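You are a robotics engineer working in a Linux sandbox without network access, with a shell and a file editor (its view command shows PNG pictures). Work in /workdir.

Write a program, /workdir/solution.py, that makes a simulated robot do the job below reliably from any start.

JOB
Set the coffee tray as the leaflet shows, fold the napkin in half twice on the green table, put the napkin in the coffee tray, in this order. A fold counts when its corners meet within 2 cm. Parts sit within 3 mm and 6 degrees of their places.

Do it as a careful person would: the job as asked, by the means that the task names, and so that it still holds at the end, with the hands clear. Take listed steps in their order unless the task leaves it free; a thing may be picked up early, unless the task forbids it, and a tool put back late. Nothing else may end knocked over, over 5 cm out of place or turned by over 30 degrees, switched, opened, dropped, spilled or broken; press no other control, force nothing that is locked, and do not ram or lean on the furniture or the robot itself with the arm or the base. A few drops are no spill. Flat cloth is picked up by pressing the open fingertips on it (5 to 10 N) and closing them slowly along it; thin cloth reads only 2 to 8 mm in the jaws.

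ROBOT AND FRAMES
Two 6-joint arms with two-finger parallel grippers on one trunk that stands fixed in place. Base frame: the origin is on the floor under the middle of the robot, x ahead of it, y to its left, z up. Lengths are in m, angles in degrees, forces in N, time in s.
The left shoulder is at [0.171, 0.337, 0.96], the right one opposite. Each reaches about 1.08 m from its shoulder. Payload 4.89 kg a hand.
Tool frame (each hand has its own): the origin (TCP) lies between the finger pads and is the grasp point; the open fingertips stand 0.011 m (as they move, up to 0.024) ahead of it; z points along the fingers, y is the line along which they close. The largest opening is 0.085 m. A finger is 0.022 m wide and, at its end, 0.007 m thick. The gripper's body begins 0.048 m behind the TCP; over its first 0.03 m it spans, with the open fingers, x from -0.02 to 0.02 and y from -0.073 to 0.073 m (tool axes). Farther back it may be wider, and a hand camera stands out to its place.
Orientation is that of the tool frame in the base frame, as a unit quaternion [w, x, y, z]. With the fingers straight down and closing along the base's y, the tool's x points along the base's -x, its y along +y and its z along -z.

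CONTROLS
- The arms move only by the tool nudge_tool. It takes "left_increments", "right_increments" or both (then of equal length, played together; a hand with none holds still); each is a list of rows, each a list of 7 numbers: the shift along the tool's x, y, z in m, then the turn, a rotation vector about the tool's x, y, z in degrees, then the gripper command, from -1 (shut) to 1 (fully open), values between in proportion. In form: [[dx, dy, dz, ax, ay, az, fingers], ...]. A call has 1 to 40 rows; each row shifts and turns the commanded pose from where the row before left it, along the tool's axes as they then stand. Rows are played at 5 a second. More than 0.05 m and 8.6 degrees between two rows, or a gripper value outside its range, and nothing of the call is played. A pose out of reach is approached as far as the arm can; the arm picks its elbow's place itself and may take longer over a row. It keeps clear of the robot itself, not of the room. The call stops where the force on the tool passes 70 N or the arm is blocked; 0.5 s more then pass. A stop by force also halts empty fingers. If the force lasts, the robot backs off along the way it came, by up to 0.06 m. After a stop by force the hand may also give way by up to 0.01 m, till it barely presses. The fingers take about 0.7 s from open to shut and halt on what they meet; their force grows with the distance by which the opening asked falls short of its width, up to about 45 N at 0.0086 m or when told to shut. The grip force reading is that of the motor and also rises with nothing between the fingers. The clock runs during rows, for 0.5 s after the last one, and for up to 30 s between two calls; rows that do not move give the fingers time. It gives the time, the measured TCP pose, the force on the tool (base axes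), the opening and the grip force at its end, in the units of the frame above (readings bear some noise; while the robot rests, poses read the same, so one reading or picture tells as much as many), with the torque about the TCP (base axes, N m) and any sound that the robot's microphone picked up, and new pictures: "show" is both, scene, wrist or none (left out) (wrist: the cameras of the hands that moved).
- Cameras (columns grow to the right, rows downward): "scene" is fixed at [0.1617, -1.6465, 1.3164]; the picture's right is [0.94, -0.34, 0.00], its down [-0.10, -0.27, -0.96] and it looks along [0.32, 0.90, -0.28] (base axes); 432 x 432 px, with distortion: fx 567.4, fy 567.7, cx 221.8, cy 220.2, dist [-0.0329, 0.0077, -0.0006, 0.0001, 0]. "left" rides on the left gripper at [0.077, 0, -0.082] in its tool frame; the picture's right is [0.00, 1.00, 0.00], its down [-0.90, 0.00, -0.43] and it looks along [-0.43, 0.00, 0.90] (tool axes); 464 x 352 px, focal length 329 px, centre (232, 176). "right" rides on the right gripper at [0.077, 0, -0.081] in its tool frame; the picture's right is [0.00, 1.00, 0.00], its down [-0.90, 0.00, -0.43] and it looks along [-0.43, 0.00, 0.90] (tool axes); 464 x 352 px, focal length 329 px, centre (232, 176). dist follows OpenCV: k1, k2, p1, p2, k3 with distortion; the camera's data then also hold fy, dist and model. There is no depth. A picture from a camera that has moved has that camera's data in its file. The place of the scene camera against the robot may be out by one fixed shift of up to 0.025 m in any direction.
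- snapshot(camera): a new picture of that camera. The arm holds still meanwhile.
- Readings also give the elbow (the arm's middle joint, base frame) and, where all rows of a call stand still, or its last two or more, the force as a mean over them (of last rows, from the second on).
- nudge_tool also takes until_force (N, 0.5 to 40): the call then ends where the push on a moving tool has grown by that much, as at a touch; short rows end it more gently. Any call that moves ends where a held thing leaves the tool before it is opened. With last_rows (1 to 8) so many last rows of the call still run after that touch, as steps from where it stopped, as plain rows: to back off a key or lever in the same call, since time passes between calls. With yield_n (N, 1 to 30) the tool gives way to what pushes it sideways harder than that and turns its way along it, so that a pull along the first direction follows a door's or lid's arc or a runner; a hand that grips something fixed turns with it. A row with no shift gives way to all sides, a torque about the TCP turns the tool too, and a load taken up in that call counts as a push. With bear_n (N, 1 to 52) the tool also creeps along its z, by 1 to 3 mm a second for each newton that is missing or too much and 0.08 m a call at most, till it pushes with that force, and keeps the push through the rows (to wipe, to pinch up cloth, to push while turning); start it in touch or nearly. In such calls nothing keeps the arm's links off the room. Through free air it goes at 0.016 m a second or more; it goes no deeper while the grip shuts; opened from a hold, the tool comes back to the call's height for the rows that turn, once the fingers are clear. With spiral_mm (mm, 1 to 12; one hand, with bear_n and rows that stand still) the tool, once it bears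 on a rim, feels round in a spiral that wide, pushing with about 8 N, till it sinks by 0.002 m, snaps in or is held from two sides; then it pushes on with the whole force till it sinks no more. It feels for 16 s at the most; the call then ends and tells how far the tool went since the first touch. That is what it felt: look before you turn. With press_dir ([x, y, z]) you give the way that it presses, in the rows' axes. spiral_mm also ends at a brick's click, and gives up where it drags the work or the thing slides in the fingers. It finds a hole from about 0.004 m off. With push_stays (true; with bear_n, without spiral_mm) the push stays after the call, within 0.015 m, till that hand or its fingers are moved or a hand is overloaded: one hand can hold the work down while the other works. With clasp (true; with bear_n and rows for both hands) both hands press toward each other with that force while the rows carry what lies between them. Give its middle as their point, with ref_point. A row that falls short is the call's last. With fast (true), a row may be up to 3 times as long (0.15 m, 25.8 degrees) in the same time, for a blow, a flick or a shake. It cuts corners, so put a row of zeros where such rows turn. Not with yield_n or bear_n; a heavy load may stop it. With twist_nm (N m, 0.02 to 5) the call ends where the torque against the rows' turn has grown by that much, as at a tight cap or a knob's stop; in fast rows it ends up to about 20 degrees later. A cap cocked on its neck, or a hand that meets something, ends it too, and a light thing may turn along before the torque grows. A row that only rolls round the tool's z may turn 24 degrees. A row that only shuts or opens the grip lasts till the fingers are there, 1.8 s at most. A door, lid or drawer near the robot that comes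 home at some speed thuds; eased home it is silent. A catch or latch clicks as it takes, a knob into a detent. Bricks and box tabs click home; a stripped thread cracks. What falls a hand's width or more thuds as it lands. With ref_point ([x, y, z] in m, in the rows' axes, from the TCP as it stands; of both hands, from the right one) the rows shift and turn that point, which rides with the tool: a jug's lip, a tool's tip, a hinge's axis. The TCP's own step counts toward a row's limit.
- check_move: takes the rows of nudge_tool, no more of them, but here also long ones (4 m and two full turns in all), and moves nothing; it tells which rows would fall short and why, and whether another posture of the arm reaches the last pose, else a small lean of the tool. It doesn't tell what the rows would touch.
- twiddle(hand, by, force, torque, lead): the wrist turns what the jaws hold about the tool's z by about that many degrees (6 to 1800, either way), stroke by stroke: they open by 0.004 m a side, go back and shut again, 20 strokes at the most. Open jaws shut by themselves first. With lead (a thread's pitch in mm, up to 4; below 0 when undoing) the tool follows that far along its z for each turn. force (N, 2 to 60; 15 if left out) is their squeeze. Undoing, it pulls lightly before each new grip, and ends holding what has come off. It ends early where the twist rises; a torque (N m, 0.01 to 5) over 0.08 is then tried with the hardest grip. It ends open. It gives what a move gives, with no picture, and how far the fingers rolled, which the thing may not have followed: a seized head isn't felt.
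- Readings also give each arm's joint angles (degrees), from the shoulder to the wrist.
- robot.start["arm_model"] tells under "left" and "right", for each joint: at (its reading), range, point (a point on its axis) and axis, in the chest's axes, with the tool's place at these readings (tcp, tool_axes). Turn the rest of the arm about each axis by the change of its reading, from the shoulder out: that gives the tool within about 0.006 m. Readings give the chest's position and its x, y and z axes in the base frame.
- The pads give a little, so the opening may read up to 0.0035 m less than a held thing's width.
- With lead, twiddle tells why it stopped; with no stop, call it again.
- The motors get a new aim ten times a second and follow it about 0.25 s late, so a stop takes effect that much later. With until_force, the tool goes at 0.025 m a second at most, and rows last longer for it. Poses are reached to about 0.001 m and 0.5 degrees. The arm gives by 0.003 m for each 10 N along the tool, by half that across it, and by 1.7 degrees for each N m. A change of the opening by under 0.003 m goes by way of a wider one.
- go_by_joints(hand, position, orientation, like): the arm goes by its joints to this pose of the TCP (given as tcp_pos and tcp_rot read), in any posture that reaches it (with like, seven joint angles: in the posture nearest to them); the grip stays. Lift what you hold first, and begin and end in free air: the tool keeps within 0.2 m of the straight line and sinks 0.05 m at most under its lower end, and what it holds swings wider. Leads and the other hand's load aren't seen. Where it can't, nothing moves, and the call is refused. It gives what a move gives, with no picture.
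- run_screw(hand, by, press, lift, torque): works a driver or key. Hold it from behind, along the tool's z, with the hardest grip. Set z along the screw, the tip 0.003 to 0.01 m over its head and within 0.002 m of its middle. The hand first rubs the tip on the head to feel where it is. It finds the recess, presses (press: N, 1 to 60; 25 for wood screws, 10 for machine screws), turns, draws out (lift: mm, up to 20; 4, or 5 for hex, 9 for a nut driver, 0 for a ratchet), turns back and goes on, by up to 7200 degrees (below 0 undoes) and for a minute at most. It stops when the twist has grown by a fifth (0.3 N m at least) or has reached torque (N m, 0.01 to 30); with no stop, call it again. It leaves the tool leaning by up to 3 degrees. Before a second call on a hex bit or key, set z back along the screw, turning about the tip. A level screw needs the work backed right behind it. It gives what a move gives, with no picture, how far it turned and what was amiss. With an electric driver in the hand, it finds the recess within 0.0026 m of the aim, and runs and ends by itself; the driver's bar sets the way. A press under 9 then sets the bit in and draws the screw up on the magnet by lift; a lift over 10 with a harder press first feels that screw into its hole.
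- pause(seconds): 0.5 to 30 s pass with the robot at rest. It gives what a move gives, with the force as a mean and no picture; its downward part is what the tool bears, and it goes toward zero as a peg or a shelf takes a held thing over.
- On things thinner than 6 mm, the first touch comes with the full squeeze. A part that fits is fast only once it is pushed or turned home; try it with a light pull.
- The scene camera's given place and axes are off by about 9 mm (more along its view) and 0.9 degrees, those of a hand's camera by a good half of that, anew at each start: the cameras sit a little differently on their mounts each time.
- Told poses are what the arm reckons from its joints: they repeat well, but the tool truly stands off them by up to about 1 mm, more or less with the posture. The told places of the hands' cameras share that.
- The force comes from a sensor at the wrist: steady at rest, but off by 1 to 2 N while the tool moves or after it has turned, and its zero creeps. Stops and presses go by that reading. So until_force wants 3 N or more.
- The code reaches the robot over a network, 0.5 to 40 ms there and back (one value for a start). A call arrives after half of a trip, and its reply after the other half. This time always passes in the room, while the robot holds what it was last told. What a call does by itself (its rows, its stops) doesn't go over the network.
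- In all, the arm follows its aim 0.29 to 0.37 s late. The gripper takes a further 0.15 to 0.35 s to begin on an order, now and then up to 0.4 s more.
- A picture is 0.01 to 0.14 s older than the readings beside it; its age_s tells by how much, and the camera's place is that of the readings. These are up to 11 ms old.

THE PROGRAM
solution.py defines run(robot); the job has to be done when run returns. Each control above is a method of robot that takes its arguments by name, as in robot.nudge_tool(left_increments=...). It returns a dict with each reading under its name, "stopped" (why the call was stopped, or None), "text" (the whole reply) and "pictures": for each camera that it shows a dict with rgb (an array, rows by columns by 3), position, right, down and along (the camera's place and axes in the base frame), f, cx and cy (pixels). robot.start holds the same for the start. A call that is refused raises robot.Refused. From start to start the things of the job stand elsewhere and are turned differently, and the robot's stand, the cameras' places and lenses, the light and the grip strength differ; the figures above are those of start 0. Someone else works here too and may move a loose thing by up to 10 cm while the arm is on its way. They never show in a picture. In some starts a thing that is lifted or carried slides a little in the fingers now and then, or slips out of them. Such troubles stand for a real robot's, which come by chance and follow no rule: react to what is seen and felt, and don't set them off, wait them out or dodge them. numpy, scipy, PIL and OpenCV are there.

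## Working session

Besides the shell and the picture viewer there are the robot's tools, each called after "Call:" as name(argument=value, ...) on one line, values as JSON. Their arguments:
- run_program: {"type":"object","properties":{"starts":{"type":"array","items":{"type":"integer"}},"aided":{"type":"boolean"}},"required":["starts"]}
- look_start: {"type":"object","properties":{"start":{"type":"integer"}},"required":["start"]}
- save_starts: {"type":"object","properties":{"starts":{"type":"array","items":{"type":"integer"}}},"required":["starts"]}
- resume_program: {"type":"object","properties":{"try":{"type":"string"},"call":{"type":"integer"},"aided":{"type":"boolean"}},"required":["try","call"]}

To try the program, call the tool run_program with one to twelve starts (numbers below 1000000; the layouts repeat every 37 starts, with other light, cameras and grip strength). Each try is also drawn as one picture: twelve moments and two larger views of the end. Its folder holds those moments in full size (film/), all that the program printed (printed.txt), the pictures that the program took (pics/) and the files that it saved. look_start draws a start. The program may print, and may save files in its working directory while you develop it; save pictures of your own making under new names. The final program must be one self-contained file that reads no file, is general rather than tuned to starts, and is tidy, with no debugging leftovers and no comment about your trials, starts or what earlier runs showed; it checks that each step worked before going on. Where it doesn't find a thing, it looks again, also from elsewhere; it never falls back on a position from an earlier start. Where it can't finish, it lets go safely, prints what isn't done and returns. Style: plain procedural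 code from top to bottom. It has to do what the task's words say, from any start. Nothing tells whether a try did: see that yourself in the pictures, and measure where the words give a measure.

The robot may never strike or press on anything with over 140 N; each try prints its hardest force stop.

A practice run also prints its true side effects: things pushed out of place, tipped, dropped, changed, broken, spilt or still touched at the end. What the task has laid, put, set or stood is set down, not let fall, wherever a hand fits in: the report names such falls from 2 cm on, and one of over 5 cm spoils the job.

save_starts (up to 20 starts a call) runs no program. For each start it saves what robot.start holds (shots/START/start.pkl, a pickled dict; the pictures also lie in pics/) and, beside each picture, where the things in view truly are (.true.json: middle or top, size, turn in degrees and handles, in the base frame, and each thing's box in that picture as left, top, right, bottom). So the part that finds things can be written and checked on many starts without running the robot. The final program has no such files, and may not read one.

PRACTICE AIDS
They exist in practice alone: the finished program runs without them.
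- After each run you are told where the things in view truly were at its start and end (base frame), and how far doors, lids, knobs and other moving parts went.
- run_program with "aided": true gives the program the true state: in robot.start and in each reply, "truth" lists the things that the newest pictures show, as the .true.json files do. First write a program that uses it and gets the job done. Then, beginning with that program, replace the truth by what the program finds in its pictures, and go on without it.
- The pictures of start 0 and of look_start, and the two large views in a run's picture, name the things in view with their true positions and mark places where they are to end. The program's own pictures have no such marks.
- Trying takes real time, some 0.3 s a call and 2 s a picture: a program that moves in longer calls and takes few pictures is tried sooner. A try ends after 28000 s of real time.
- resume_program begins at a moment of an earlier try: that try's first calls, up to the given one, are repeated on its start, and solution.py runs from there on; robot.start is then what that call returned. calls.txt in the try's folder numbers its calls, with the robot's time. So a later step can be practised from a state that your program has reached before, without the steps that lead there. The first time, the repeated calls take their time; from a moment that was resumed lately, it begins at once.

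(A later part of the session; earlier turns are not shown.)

Call:
run_program(starts=[173,199,200,203,205,208,211,212,213,214,216,220])

```text
start 173: the program ran to its end; ended at 570 s after 261 calls; force stops 0; side effects: none; picture: runs/056_start173/film.png
truly, at the start (base frame, m): coffee beaker middle [0.589, 0.154, 0.768], turned 73.0 degrees; coffee beaker middle [0.684, 0.258, 0.768], turned 131.0 degrees; coffee beaker middle [0.693, 0.088, 0.768], turned 163.0 degrees; sugar pot middle [0.819, 0.086, 0.763], turned -6.0 degrees; sugar pot lid middle [0.699, 0.382, 0.755], turned 52.0 degrees; milk carafe middle [0.828, 0.21, 0.783], turned -56.0 degrees; napkin middle [0.79, -0.115, 0.74], its own corners [[0.63, 0.039, 0.741], [0.636, -0.264, 0.741], [0.94, -0.262, 0.741], [0.934, 0.04, 0.741]], 100% lying open; green table top [0.935, -0.12, 0.74], turned -90.0 degrees; coffee tray top [0.791, -0.461, 0.746], turned -90.0 degrees; coffee tray middle [0.76, -0.43, 0.749], turned -90.0 degrees
truly, at the end (base frame, m): coffee beaker middle [0.655, -0.327, 0.774], turned 29.0 degrees; coffee beaker middle [0.65, -0.517, 0.774], turned 77.0 degrees; coffee beaker middle [0.653, -0.423, 0.774], turned 132.0 degrees; sugar pot middle [0.833, -0.318, 0.769], turned -37.0 degrees; sugar pot lid middle [0.833, -0.319, 0.8], turned -23.0 degrees; milk carafe middle [0.743, -0.316, 0.789], turned -98.0 degrees; napkin middle [0.782, -0.46, 0.751], its own corners [[0.857, -0.526, 0.749], [0.858, -0.521, 0.747], [0.859, -0.524, 0.748], [0.853, -0.527, 0.749]], 27% lying open; green table top [0.935, -0.12, 0.74], turned -90.0 degrees; coffee tray top [0.785, -0.457, 0.746], turned -92.0 degrees; coffee tray middle [0.755, -0.425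, 0.749], turned -92.0 degrees
Done: the tray is set and the folded napkin lies in it.

start 199: the program ran to its end; ended at 22 s after 15 calls; force stops 0; side effects: none; picture: runs/056_start199/film.png
truly, at the start (base frame, m): coffee beaker middle [0.638, 0.212, 0.768], turned -151.0 degrees; coffee beaker middle [0.753, 0.157, 0.768], turned -149.0 degrees; coffee beaker middle [0.67, 0.33, 0.768], turned 5.0 degrees; sugar pot middle [0.945, 0.144, 0.763], turned -26.0 degrees; sugar pot lid middle [0.78, 0.424, 0.755], turned 19.0 degrees; milk carafe middle [0.623, 0.098, 0.783], turned 158.0 degrees; napkin middle [0.772, -0.102, 0.74], its own corners [[0.609, 0.049, 0.741], [0.621, -0.253, 0.741], [0.925, -0.247, 0.741], [0.913, 0.055, 0.741]], 100% lying open; green table top [0.935, -0.12, 0.74], turned -90.0 degrees; coffee tray top [0.791, -0.461, 0.746], turned -90.0 degrees; coffee tray middle [0.76, -0.43, 0.749], turned -90.0 degrees
truly, at the end (base frame, m): coffee beaker middle [0.638, 0.212, 0.768], turned -151.0 degrees; coffee beaker middle [0.753, 0.157, 0.768], turned -149.0 degrees; coffee beaker middle [0.67, 0.33, 0.768], turned 5.0 degrees; sugar pot middle [0.945, 0.144, 0.763], turned -26.0 degrees; sugar pot lid middle [0.78, 0.424, 0.755], turned 19.0 degrees; milk carafe middle [0.623, 0.098, 0.783], turned 158.0 degrees; napkin middle [0.772, -0.102, 0.74], its own corners [[0.609, 0.049, 0.741], [0.621, -0.253, 0.741], [0.925, -0.247, 0.741], [0.913, 0.055, 0.741]], 100% lying open; green table top [0.935, -0.12, 0.74], turned -90.0 degrees; coffee tray top [0.791, -0.461, 0.746], turned -90.0 degrees; coffee tray middle [0.76, -0.43, 0.749], turned -90.0 degrees
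Stopped because the tray and the spread napkin were not both found. Not done: set the coffee tray, fold the napkin twice, lay the napkin in the tray.

start 200: the program ran to its end; ended at 587 s after 267 calls; force stops 0; side effects: none; picture: runs/056_start200/film.png
truly, at the start (base frame, m): coffee beaker middle [0.759, 0.24, 0.768], turned -17.0 degrees; coffee beaker middle [0.628, 0.317, 0.768], turned 89.0 degrees; coffee beaker middle [0.709, 0.477, 0.768], turned -53.0 degrees; sugar pot middle [1.004, 0.287, 0.763], turned 30.0 degrees; sugar pot lid middle [0.64, 0.219, 0.755], turned -126.0 degrees; milk carafe middle [0.743, 0.387, 0.783], turned -102.0 degrees; napkin middle [0.765, 0.018, 0.74], its own corners [[0.607, 0.173, 0.741], [0.61, -0.129, 0.741], [0.914, -0.131, 0.741], [0.91, 0.171, 0.741]], 100% lying open; green table top [0.935, -0.02, 0.74], turned -90.0 degrees; coffee tray top [0.791, -0.361, 0.746], turned -90.0 degrees; coffee tray middle [0.76, -0.33, 0.749], turned -90.0 degrees
truly, at the end (base frame, m): coffee beaker middle [0.654, -0.33, 0.774], turned -52.0 degrees; coffee beaker middle [0.655, -0.236, 0.774], turned 54.0 degrees; coffee beaker middle [0.653, -0.424, 0.774], turned -127.0 degrees; sugar pot middle [0.834, -0.224, 0.769], turned 22.0 degrees; sugar pot lid middle [0.833, -0.224, 0.8], turned -160.0 degrees; milk carafe middle [0.744, -0.223, 0.789], turned -143.0 degrees; napkin middle [0.787, -0.367, 0.749], its own corners [[0.862, -0.43, 0.749], [0.861, -0.437, 0.747], [0.861, -0.439, 0.748], [0.855, -0.432, 0.749]], 28% lying open; green table top [0.935, -0.02, 0.74], turned -90.0 degrees; coffee tray top [0.788, -0.363, 0.746], turned -91.0 degrees
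Done: the tray is set and the folded napkin lies in it.

start 203: the program ran to its end; ended at 581 s after 274 calls; force stops 0; side effects: none; picture: runs/056_start203/film.png
truly, at the start (base frame, m): coffee beaker middle [0.874, 0.324, 0.768], turned -153.0 degrees; coffee beaker middle [0.67, 0.245, 0.768], turned -64.0 degrees; coffee beaker middle [0.792, 0.196, 0.768], turned -27.0 degrees; sugar pot middle [0.76, 0.321, 0.763], turned 103.0 degrees; sugar pot lid middle [0.757, 0.427, 0.755], turned -135.0 degrees; milk carafe middle [0.631, 0.353, 0.783], turned -115.0 degrees; napkin middle [0.779, -0.009, 0.74], its own corners [[0.613, 0.138, 0.741], [0.632, -0.164, 0.741], [0.935, -0.15, 0.741], [0.916, 0.151, 0.741]], 100% lying open; green table top [0.935, -0.02, 0.74], turned -90.0 degrees; coffee tray top [0.791, -0.361, 0.746], turned -90.0 degrees; coffee tray middle [0.76, -0.33, 0.749], turned -90.0 degrees
truly, at the end (base frame, m): coffee beaker middle [0.655, -0.424, 0.774], turned 143.0 degrees; coffee beaker middle [0.657, -0.236, 0.774], turned -95.0 degrees; coffee beaker middle [0.655, -0.331, 0.774], turned -58.0 degrees; sugar pot middle [0.835, -0.223, 0.769], turned 84.0 degrees; sugar pot lid middle [0.836, -0.223, 0.8], turned 167.0 degrees; milk carafe middle [0.745, -0.222, 0.789], turned -151.0 degrees; napkin middle [0.79, -0.369, 0.751], its own corners [[0.864, -0.436, 0.749], [0.863, -0.434, 0.747], [0.866, -0.437, 0.748], [0.859, -0.436, 0.749]], 27% lying open; green table top [0.935, -0.02, 0.74], turned -90.0 degrees; coffee tray top [0.79, -0.362, 0.746], turned -90.0 degrees
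Done: the tray is set and the folded napkin lies in it.

start 205: the program ran to its end; ended at 691 s after 323 calls; force stops 0; side effects: none; picture: runs/056_start205/film.png
truly, at the start (base frame, m): coffee beaker middle [0.864, 0.248, 0.768], turned 139.0 degrees; coffee beaker middle [0.665, 0.444, 0.768], turned -169.0 degrees; coffee beaker middle [0.75, 0.464, 0.768], turned 158.0 degrees; sugar pot middle [0.669, 0.292, 0.763], turned 75.0 degrees; sugar pot lid middle [0.781, 0.244, 0.755], turned 24.0 degrees; milk carafe middle [0.852, 0.388, 0.783], turned -55.0 degrees; napkin middle [0.789, 0.029, 0.74], its own corners [[0.627, 0.18, 0.741], [0.638, -0.122, 0.741], [0.941, -0.117, 0.741], [0.93, 0.186, 0.741]], 100% lying open; green table top [0.935, 0.03, 0.74], turned -90.0 degrees; coffee tray top [0.791, -0.311, 0.746], turned -90.0 degrees; coffee tray middle [0.76, -0.28, 0.749], turned -90.0 degrees
truly, at the end (base frame, m): coffee beaker middle [0.653, -0.182, 0.774], turned 103.0 degrees; coffee beaker middle [0.651, -0.276, 0.774], turned 144.0 degrees; coffee beaker middle [0.652, -0.371, 0.774], turned 90.0 degrees; sugar pot middle [0.83, -0.168, 0.769], turned 18.0 degrees; sugar pot lid middle [0.829, -0.169, 0.8], turned -1.0 degrees; milk carafe middle [0.741, -0.169, 0.789], turned -102.0 degrees; napkin middle [0.785, -0.313, 0.75], its own corners [[0.86, -0.378, 0.749], [0.854, -0.383, 0.747], [0.856, -0.385, 0.748], [0.857, -0.38, 0.748]], 28% lying open; green table top [0.935, 0.03, 0.74], turned -90.0 degrees; coffee tray top [0.786, -0.307, 0.746], turned -90.0 degrees
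Done: the tray is set and the folded napkin lies in it.

start 208: the program ran to its end; ended at 664 s after 315 calls; force stops 0; side effects: none; picture: runs/056_start208/film.png
truly, at the start (base frame, m): coffee beaker middle [0.912, 0.297, 0.768], turned -89.0 degrees; coffee beaker middle [0.845, 0.39, 0.768], turned 0.0 degrees; coffee beaker middle [0.652, 0.259, 0.768], turned -167.0 degrees; sugar pot middle [0.818, 0.225, 0.763], turned 117.0 degrees; sugar pot lid middle [0.679, 0.45, 0.755], turned 99.0 degrees; milk carafe middle [0.75, 0.358, 0.783], turned 115.0 degrees; napkin middle [0.786, 0.004, 0.74], its own corners [[0.622, 0.154, 0.741], [0.636, -0.148, 0.741], [0.94, -0.14, 0.741], [0.926, 0.162, 0.741]], 100% lying open; green table top [0.935, -0.02, 0.74], turned -90.0 degrees; coffee tray top [0.791, -0.361, 0.746], turned -90.0 degrees; coffee tray middle [0.76, -0.33, 0.749], turned -90.0 degrees
truly, at the end (base frame, m): coffee beaker middle [0.657, -0.33, 0.774], turned -152.0 degrees; coffee beaker middle [0.659, -0.426, 0.774], turned -69.0 degrees; coffee beaker middle [0.657, -0.236, 0.774], turned 156.0 degrees; sugar pot middle [0.836, -0.221, 0.769], turned 125.0 degrees; sugar pot lid middle [0.836, -0.221, 0.8], turned 81.0 degrees; milk carafe middle [0.745, -0.222, 0.789], turned 117.0 degrees; napkin middle [0.787, -0.37, 0.749], its own corners [[0.863, -0.435, 0.749], [0.862, -0.434, 0.747], [0.864, -0.436, 0.748], [0.859, -0.437, 0.748]], 28% lying open; coffee tray top [0.792, -0.361, 0.746], turned -90.0 degrees
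Done: the tray is set and the folded napkin lies in it.

start 211: the program ran to its end; ended at 657 s after 300 calls; force stops 0; side effects: none; picture: runs/056_start211/film.png
truly, at the start (base frame, m): coffee beaker middle [0.787, 0.124, 0.768], turned -29.0 degrees; coffee beaker middle [0.881, 0.098, 0.768], turned -91.0 degrees; coffee beaker middle [0.68, 0.368, 0.768], turned -171.0 degrees; sugar pot middle [0.644, 0.093, 0.763], turned -32.0 degrees; sugar pot lid middle [0.827, 0.337, 0.755], turned 130.0 degrees; milk carafe middle [0.713, 0.23, 0.783], turned 30.0 degrees; napkin middle [0.781, -0.115, 0.74], its own corners [[0.618, 0.036, 0.741], [0.63, -0.266, 0.741], [0.934, -0.26, 0.741], [0.922, 0.042, 0.741]], 100% lying open; green table top [0.935, -0.12, 0.74], turned -90.0 degrees; coffee tray top [0.791, -0.461, 0.746], turned -90.0 degrees; coffee tray middle [0.76, -0.43, 0.749], turned -90.0 degrees
truly, at the end (base frame, m): coffee beaker middle [0.664, -0.337, 0.774], turned -66.0 degrees; coffee beaker middle [0.662, -0.432, 0.774], turned -124.0 degrees; coffee beaker middle [0.66, -0.526, 0.774], turned 124.0 degrees; sugar pot middle [0.843, -0.329, 0.769], turned -70.0 degrees; sugar pot lid middle [0.843, -0.33, 0.8], turned 70.0 degrees; milk carafe middle [0.754, -0.326, 0.789], turned -8.0 degrees; napkin middle [0.79, -0.477, 0.749], its own corners [[0.866, -0.543, 0.749], [0.867, -0.542, 0.747], [0.865, -0.544, 0.747], [0.861, -0.544, 0.748]], 28% lying open; green table top [0.935, -0.12, 0.74], turned -90.0 degrees; coffee tray top [0.795, -0.466, 0.746], turned -91.0 degrees; coffee tray middle [0.765, -0.435, 0.749], turned -91.0 degrees
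Done: the tray is set and the folded napkin lies in it.

start 212: the program ran to its end; ended at 703 s after 338 calls; force stops 0; side effects: none; picture: runs/056_start212/film.png
truly, at the start (base frame, m): coffee beaker middle [0.646, 0.304, 0.768], turned 40.0 degrees; coffee beaker middle [0.578, 0.2, 0.768], turned -154.0 degrees; coffee beaker middle [0.846, 0.221, 0.768], turned -107.0 degrees; sugar pot middle [0.906, 0.362, 0.763], turned -23.0 degrees; sugar pot lid middle [0.811, 0.364, 0.755], turned 43.0 degrees; milk carafe middle [0.696, 0.195, 0.783], turned 172.0 degrees; napkin middle [0.759, 0.014, 0.74], its own corners [[0.592, 0.159, 0.741], [0.613, -0.142, 0.741], [0.917, -0.126, 0.741], [0.895, 0.176, 0.741]], 100% lying open; green table top [0.935, -0.02, 0.74], turned -90.0 degrees; coffee tray top [0.791, -0.361, 0.746], turned -90.0 degrees; coffee tray middle [0.76, -0.33, 0.749], turned -90.0 degrees
truly, at the end (base frame, m): coffee beaker middle [0.659, -0.332, 0.774], turned -4.0 degrees; coffee beaker middle [0.658, -0.237, 0.774], turned 46.0 degrees; coffee beaker middle [0.659, -0.427, 0.774], turned -169.0 degrees; sugar pot middle [0.837, -0.223, 0.769], turned 178.0 degrees; sugar pot lid middle [0.837, -0.222, 0.8], turned -117.0 degrees; milk carafe middle [0.748, -0.245, 0.781], turned 168.0 degrees; napkin middle [0.778, -0.35, 0.76], its own corners [[0.838, -0.451, 0.747], [0.716, -0.241, 0.787], [0.859, -0.423, 0.747], [0.864, -0.425, 0.748]], 28% lying open; green table top [0.935, -0.02, 0.74], turned -90.0 degrees; coffee tray top [0.793, -0.362, 0.746], turned -90.0 degrees
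Stopped because the napkin does not lie within the tray's recess. Not done: lay the napkin in the tray.

start 213: the program ran to its end; ended at 562 s after 268 calls; force stops 0; side effects: none; picture: runs/056_start213/film.png
truly, at the start (base frame, m): coffee beaker middle [0.758, 0.214, 0.768], turned -87.0 degrees; coffee beaker middle [0.652, 0.226, 0.768], turned -94.0 degrees; coffee beaker middle [0.627, 0.3, 0.768], turned -172.0 degrees; sugar pot middle [0.85, 0.217, 0.763], turned 109.0 degrees; sugar pot lid middle [0.909, 0.333, 0.755], turned 116.0 degrees; milk carafe middle [0.944, 0.426, 0.783], turned 4.0 degrees; napkin middle [0.802, -0.007, 0.74], its own corners [[0.644, 0.149, 0.741], [0.646, -0.153, 0.741], [0.95, -0.157, 0.741], [0.948, 0.146, 0.741]], 100% lying open; green table top [0.935, -0.02, 0.74], turned -90.0 degrees; coffee tray top [0.791, -0.361, 0.746], turned -90.0 degrees; coffee tray middle [0.76, -0.33, 0.749], turned -90.0 degrees
truly, at the end (base frame, m): coffee beaker middle [0.656, -0.425, 0.774], turned -130.0 degrees; coffee beaker middle [0.656, -0.235, 0.774], turned -146.0 degrees; coffee beaker middle [0.656, -0.331, 0.774], turned 144.0 degrees; sugar pot middle [0.833, -0.222, 0.769], turned 102.0 degrees; sugar pot lid middle [0.833, -0.223, 0.8], turned 62.0 degrees; milk carafe middle [0.745, -0.222, 0.789], turned -14.0 degrees; napkin middle [0.79, -0.369, 0.75], its own corners [[0.865, -0.432, 0.749], [0.862, -0.435, 0.747], [0.865, -0.438, 0.748], [0.86, -0.435, 0.749]], 27% lying open; green table top [0.935, -0.02, 0.74], turned -90.0 degrees; coffee tray top [0.79, -0.361, 0.746], turned -90.0 degrees
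Done: the tray is set and the folded napkin lies in it.

start 214: the program ran to its end; ended at 622 s after 298 calls; force stops 0; side effects: none; picture: runs/056_start214/film.png
truly, at the start (base frame, m): coffee beaker middle [0.778, 0.253, 0.768], turned -144.0 degrees; coffee beaker middle [0.691, 0.386, 0.768], turned 29.0 degrees; coffee beaker middle [0.883, 0.443, 0.768], turned 106.0 degrees; sugar pot middle [0.964, 0.294, 0.763], turned -72.0 degrees; sugar pot lid middle [0.706, 0.482, 0.755], turned 109.0 degrees; milk carafe middle [0.767, 0.361, 0.783], turned -93.0 degrees; napkin middle [0.816, 0.057, 0.74], its own corners [[0.65, 0.204, 0.741], [0.669, -0.098, 0.741], [0.972, -0.084, 0.741], [0.953, 0.218, 0.741]], 100% lying open; green table top [0.985, 0.03, 0.74], turned -90.0 degrees; coffee tray top [0.841, -0.311, 0.746], turned -90.0 degrees; coffee tray middle [0.81, -0.28, 0.749], turned -90.0 degrees
truly, at the end (base frame, m): coffee beaker middle [0.706, -0.184, 0.774], turned -168.0 degrees; coffee beaker middle [0.705, -0.278, 0.774], turned -9.0 degrees; coffee beaker middle [0.705, -0.373, 0.774], turned 46.0 degrees; sugar pot middle [0.883, -0.171, 0.769], turned -112.0 degrees; sugar pot lid middle [0.884, -0.171, 0.8], turned 56.0 degrees; milk carafe middle [0.793, -0.171, 0.789], turned -134.0 degrees; napkin middle [0.839, -0.316, 0.749], its own corners [[0.912, -0.383, 0.749], [0.909, -0.385, 0.747], [0.911, -0.387, 0.748], [0.909, -0.385, 0.749]], 27% lying open; green table top [0.985, 0.03, 0.74], turned -90.0 degrees; coffee tray top [0.839, -0.311, 0.746], turned -90.0 degrees
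Done: the tray is set and the folded napkin lies in it.

start 216: the program ran to its end; ended at 669 s after 318 calls; force stops 0; side effects: none; picture: runs/056_start216/film.png
truly, at the start (base frame, m): coffee beaker middle [0.654, 0.297, 0.768], turned 64.0 degrees; coffee beaker middle [0.775, 0.363, 0.768], turned -113.0 degrees; coffee beaker middle [0.759, 0.449, 0.768], turned -30.0 degrees; sugar pot middle [0.634, 0.404, 0.763], turned 0.0 degrees; sugar pot lid middle [0.864, 0.541, 0.755], turned 73.0 degrees; milk carafe middle [0.896, 0.32, 0.783], turned 66.0 degrees; napkin middle [0.819, 0.101, 0.74], its own corners [[0.669, 0.264, 0.741], [0.656, -0.038, 0.741], [0.96, -0.056, 0.741], [0.972, 0.246, 0.741]], 100% lying open; green table top [0.935, 0.08, 0.74], turned -90.0 degrees; coffee tray top [0.791, -0.261, 0.746], turned -90.0 degrees; coffee tray middle [0.76, -0.23, 0.749], turned -90.0 degrees
truly, at the end (base frame, m): coffee beaker middle [0.655, -0.137, 0.774], turned 39.0 degrees; coffee beaker middle [0.656, -0.232, 0.774], turned -127.0 degrees; coffee beaker middle [0.656, -0.328, 0.774], turned -101.0 degrees; sugar pot middle [0.834, -0.123, 0.769], turned -37.0 degrees; sugar pot lid middle [0.833, -0.124, 0.8], turned 68.0 degrees; milk carafe middle [0.743, -0.124, 0.789], turned 70.0 degrees; napkin middle [0.785, -0.271, 0.75], its own corners [[0.863, -0.335, 0.749], [0.857, -0.339, 0.747], [0.858, -0.341, 0.748], [0.856, -0.338, 0.749]], 28% lying open; green table top [0.935, 0.08, 0.74], turned -90.0 degrees
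Done: the tray is set and the folded napkin lies in it.

start 220: the program ran to its end; ended at 721 s after 336 calls; force stops 0; side effects: none; picture: runs/056_start220/film.png
truly, at the start (base frame, m): coffee beaker middle [0.846, 0.482, 0.768], turned 68.0 degrees; coffee beaker middle [0.655, 0.262, 0.768], turned 122.0 degrees; coffee beaker middle [0.671, 0.372, 0.768], turned -148.0 degrees; sugar pot middle [0.79, 0.296, 0.763], turned 24.0 degrees; sugar pot lid middle [0.885, 0.241, 0.755], turned 13.0 degrees; milk carafe middle [0.659, 0.518, 0.783], turned 39.0 degrees; napkin middle [0.83, 0.024, 0.74], its own corners [[0.653, 0.158, 0.741], [0.696, -0.141, 0.741], [0.997, -0.105, 0.741], [0.955, 0.194, 0.741]], 100% lying open; green table top [0.935, -0.02, 0.74], turned -90.0 degrees; coffee tray top [0.791, -0.361, 0.746], turned -90.0 degrees; coffee tray middle [0.76, -0.33, 0.749], turned -90.0 degrees
truly, at the end (base frame, m): coffee beaker middle [0.652, -0.422, 0.774], turned -2.0 degrees; coffee beaker middle [0.656, -0.233, 0.774], turned 90.0 degrees; coffee beaker middle [0.654, -0.328, 0.774], turned 140.0 degrees; sugar pot middle [0.836, -0.223, 0.769], turned -2.0 degrees; sugar pot lid middle [0.835, -0.223, 0.8], turned -1.0 degrees; milk carafe middle [0.745, -0.221, 0.789], turned 15.0 degrees; napkin middle [0.786, -0.367, 0.751], its own corners [[0.861, -0.435, 0.749], [0.859, -0.43, 0.747], [0.86, -0.435, 0.748], [0.857, -0.436, 0.748]], 26% lying open; green table top [0.935, -0.02, 0.74], turned -90.0 degrees; coffee tray top [0.788, -0.361, 0.746], turned -91.0 degrees
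Done: the tray is set and the folded napkin lies in it.
```

```bash
cd /workdir; python - <<'E'
import cv2,numpy as np,glob
def sh(r,sel,out,cols):
    fs=sorted([f for f in glob.glob(r+'/pics/*.png') if 'scene' not in f],key=lambda f:int(f.split('/')[-1].split('_')[0]))[sel]
    ims=[]
    for f in fs:
        im=cv2.imread(f); cv2.putText(im,f.split('/')[-1][:-4],(3,22),0,.8,(0,255,255),2); ims.append(im)
    while len(ims)%cols: ims.append(ims[0]*0)
    cv2.imwrite(out,np.vstack([np.hstack(ims[i:i+cols]) for i in range(0,len(ims),cols)]))
sh('runs/056_start199',slice(0,None),'dev/m.png',4)
sh('runs/056_start212',slice(-12,None),'dev/m2.png',4)
E
tail -62 runs/056_start212/calls.txt | tr '\n' ';'
```

```text
277 559.5 s nudge_tool;278 561.4 s nudge_tool;279 562.6 s nudge_tool;280 565.8 s nudge_tool;281 569.0 s nudge_tool;282 569.0 s snapshot;283 571.0 s nudge_tool;284 572.5 s nudge_tool;285 574.8 s nudge_tool;286 579.7 s nudge_tool;287 581.2 s nudge_tool;288 584.7 s nudge_tool;289 584.7 s snapshot;290 589.4 s nudge_tool;291 593.5 s nudge_tool;292 595.2 s nudge_tool;293 596.9 s nudge_tool;294 602.4 s nudge_tool;295 606.7 s nudge_tool;296 606.7 s snapshot;297 606.7 s snapshot;298 610.4 s nudge_tool;299 612.7 s nudge_tool;300 614.4 s nudge_tool;301 615.7 s nudge_tool;302 619.2 s nudge_tool;303 622.3 s nudge_tool;304 622.3 s snapshot;305 624.9 s nudge_tool;306 626.4 s nudge_tool;307 629.4 s nudge_tool;308 634.0 s nudge_tool;309 635.2 s nudge_tool;310 636.3 s nudge_tool;311 638.8 s nudge_tool;312 638.8 s snapshot;313 641.2 s nudge_tool;314 641.2 s snapshot;315 645.0 s nudge_tool;316 646.5 s nudge_tool;317 648.8 s nudge_tool;318 653.9 s nudge_tool;319 655.2 s nudge_tool;320 657.9 s nudge_tool;321 657.9 s snapshot;322 662.3 s nudge_tool;323 664.0 s nudge_tool;324 665.7 s nudge_tool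;325 671.2 s nudge_tool;326 675.2 s nudge_tool;327 677.3 s nudge_tool;328 682.4 s nudge_tool;329 684.7 s nudge_tool;330 690.8 s nudge_tool;331 692.7 s nudge_tool;332 694.2 s nudge_tool;333 695.9 s nudge_tool;334 697.2 s nudge_tool;335 699.3 s nudge_tool;336 699.3 s snapshot;337 700.2 s nudge_tool;338 702.5 s nudge_tool;
```

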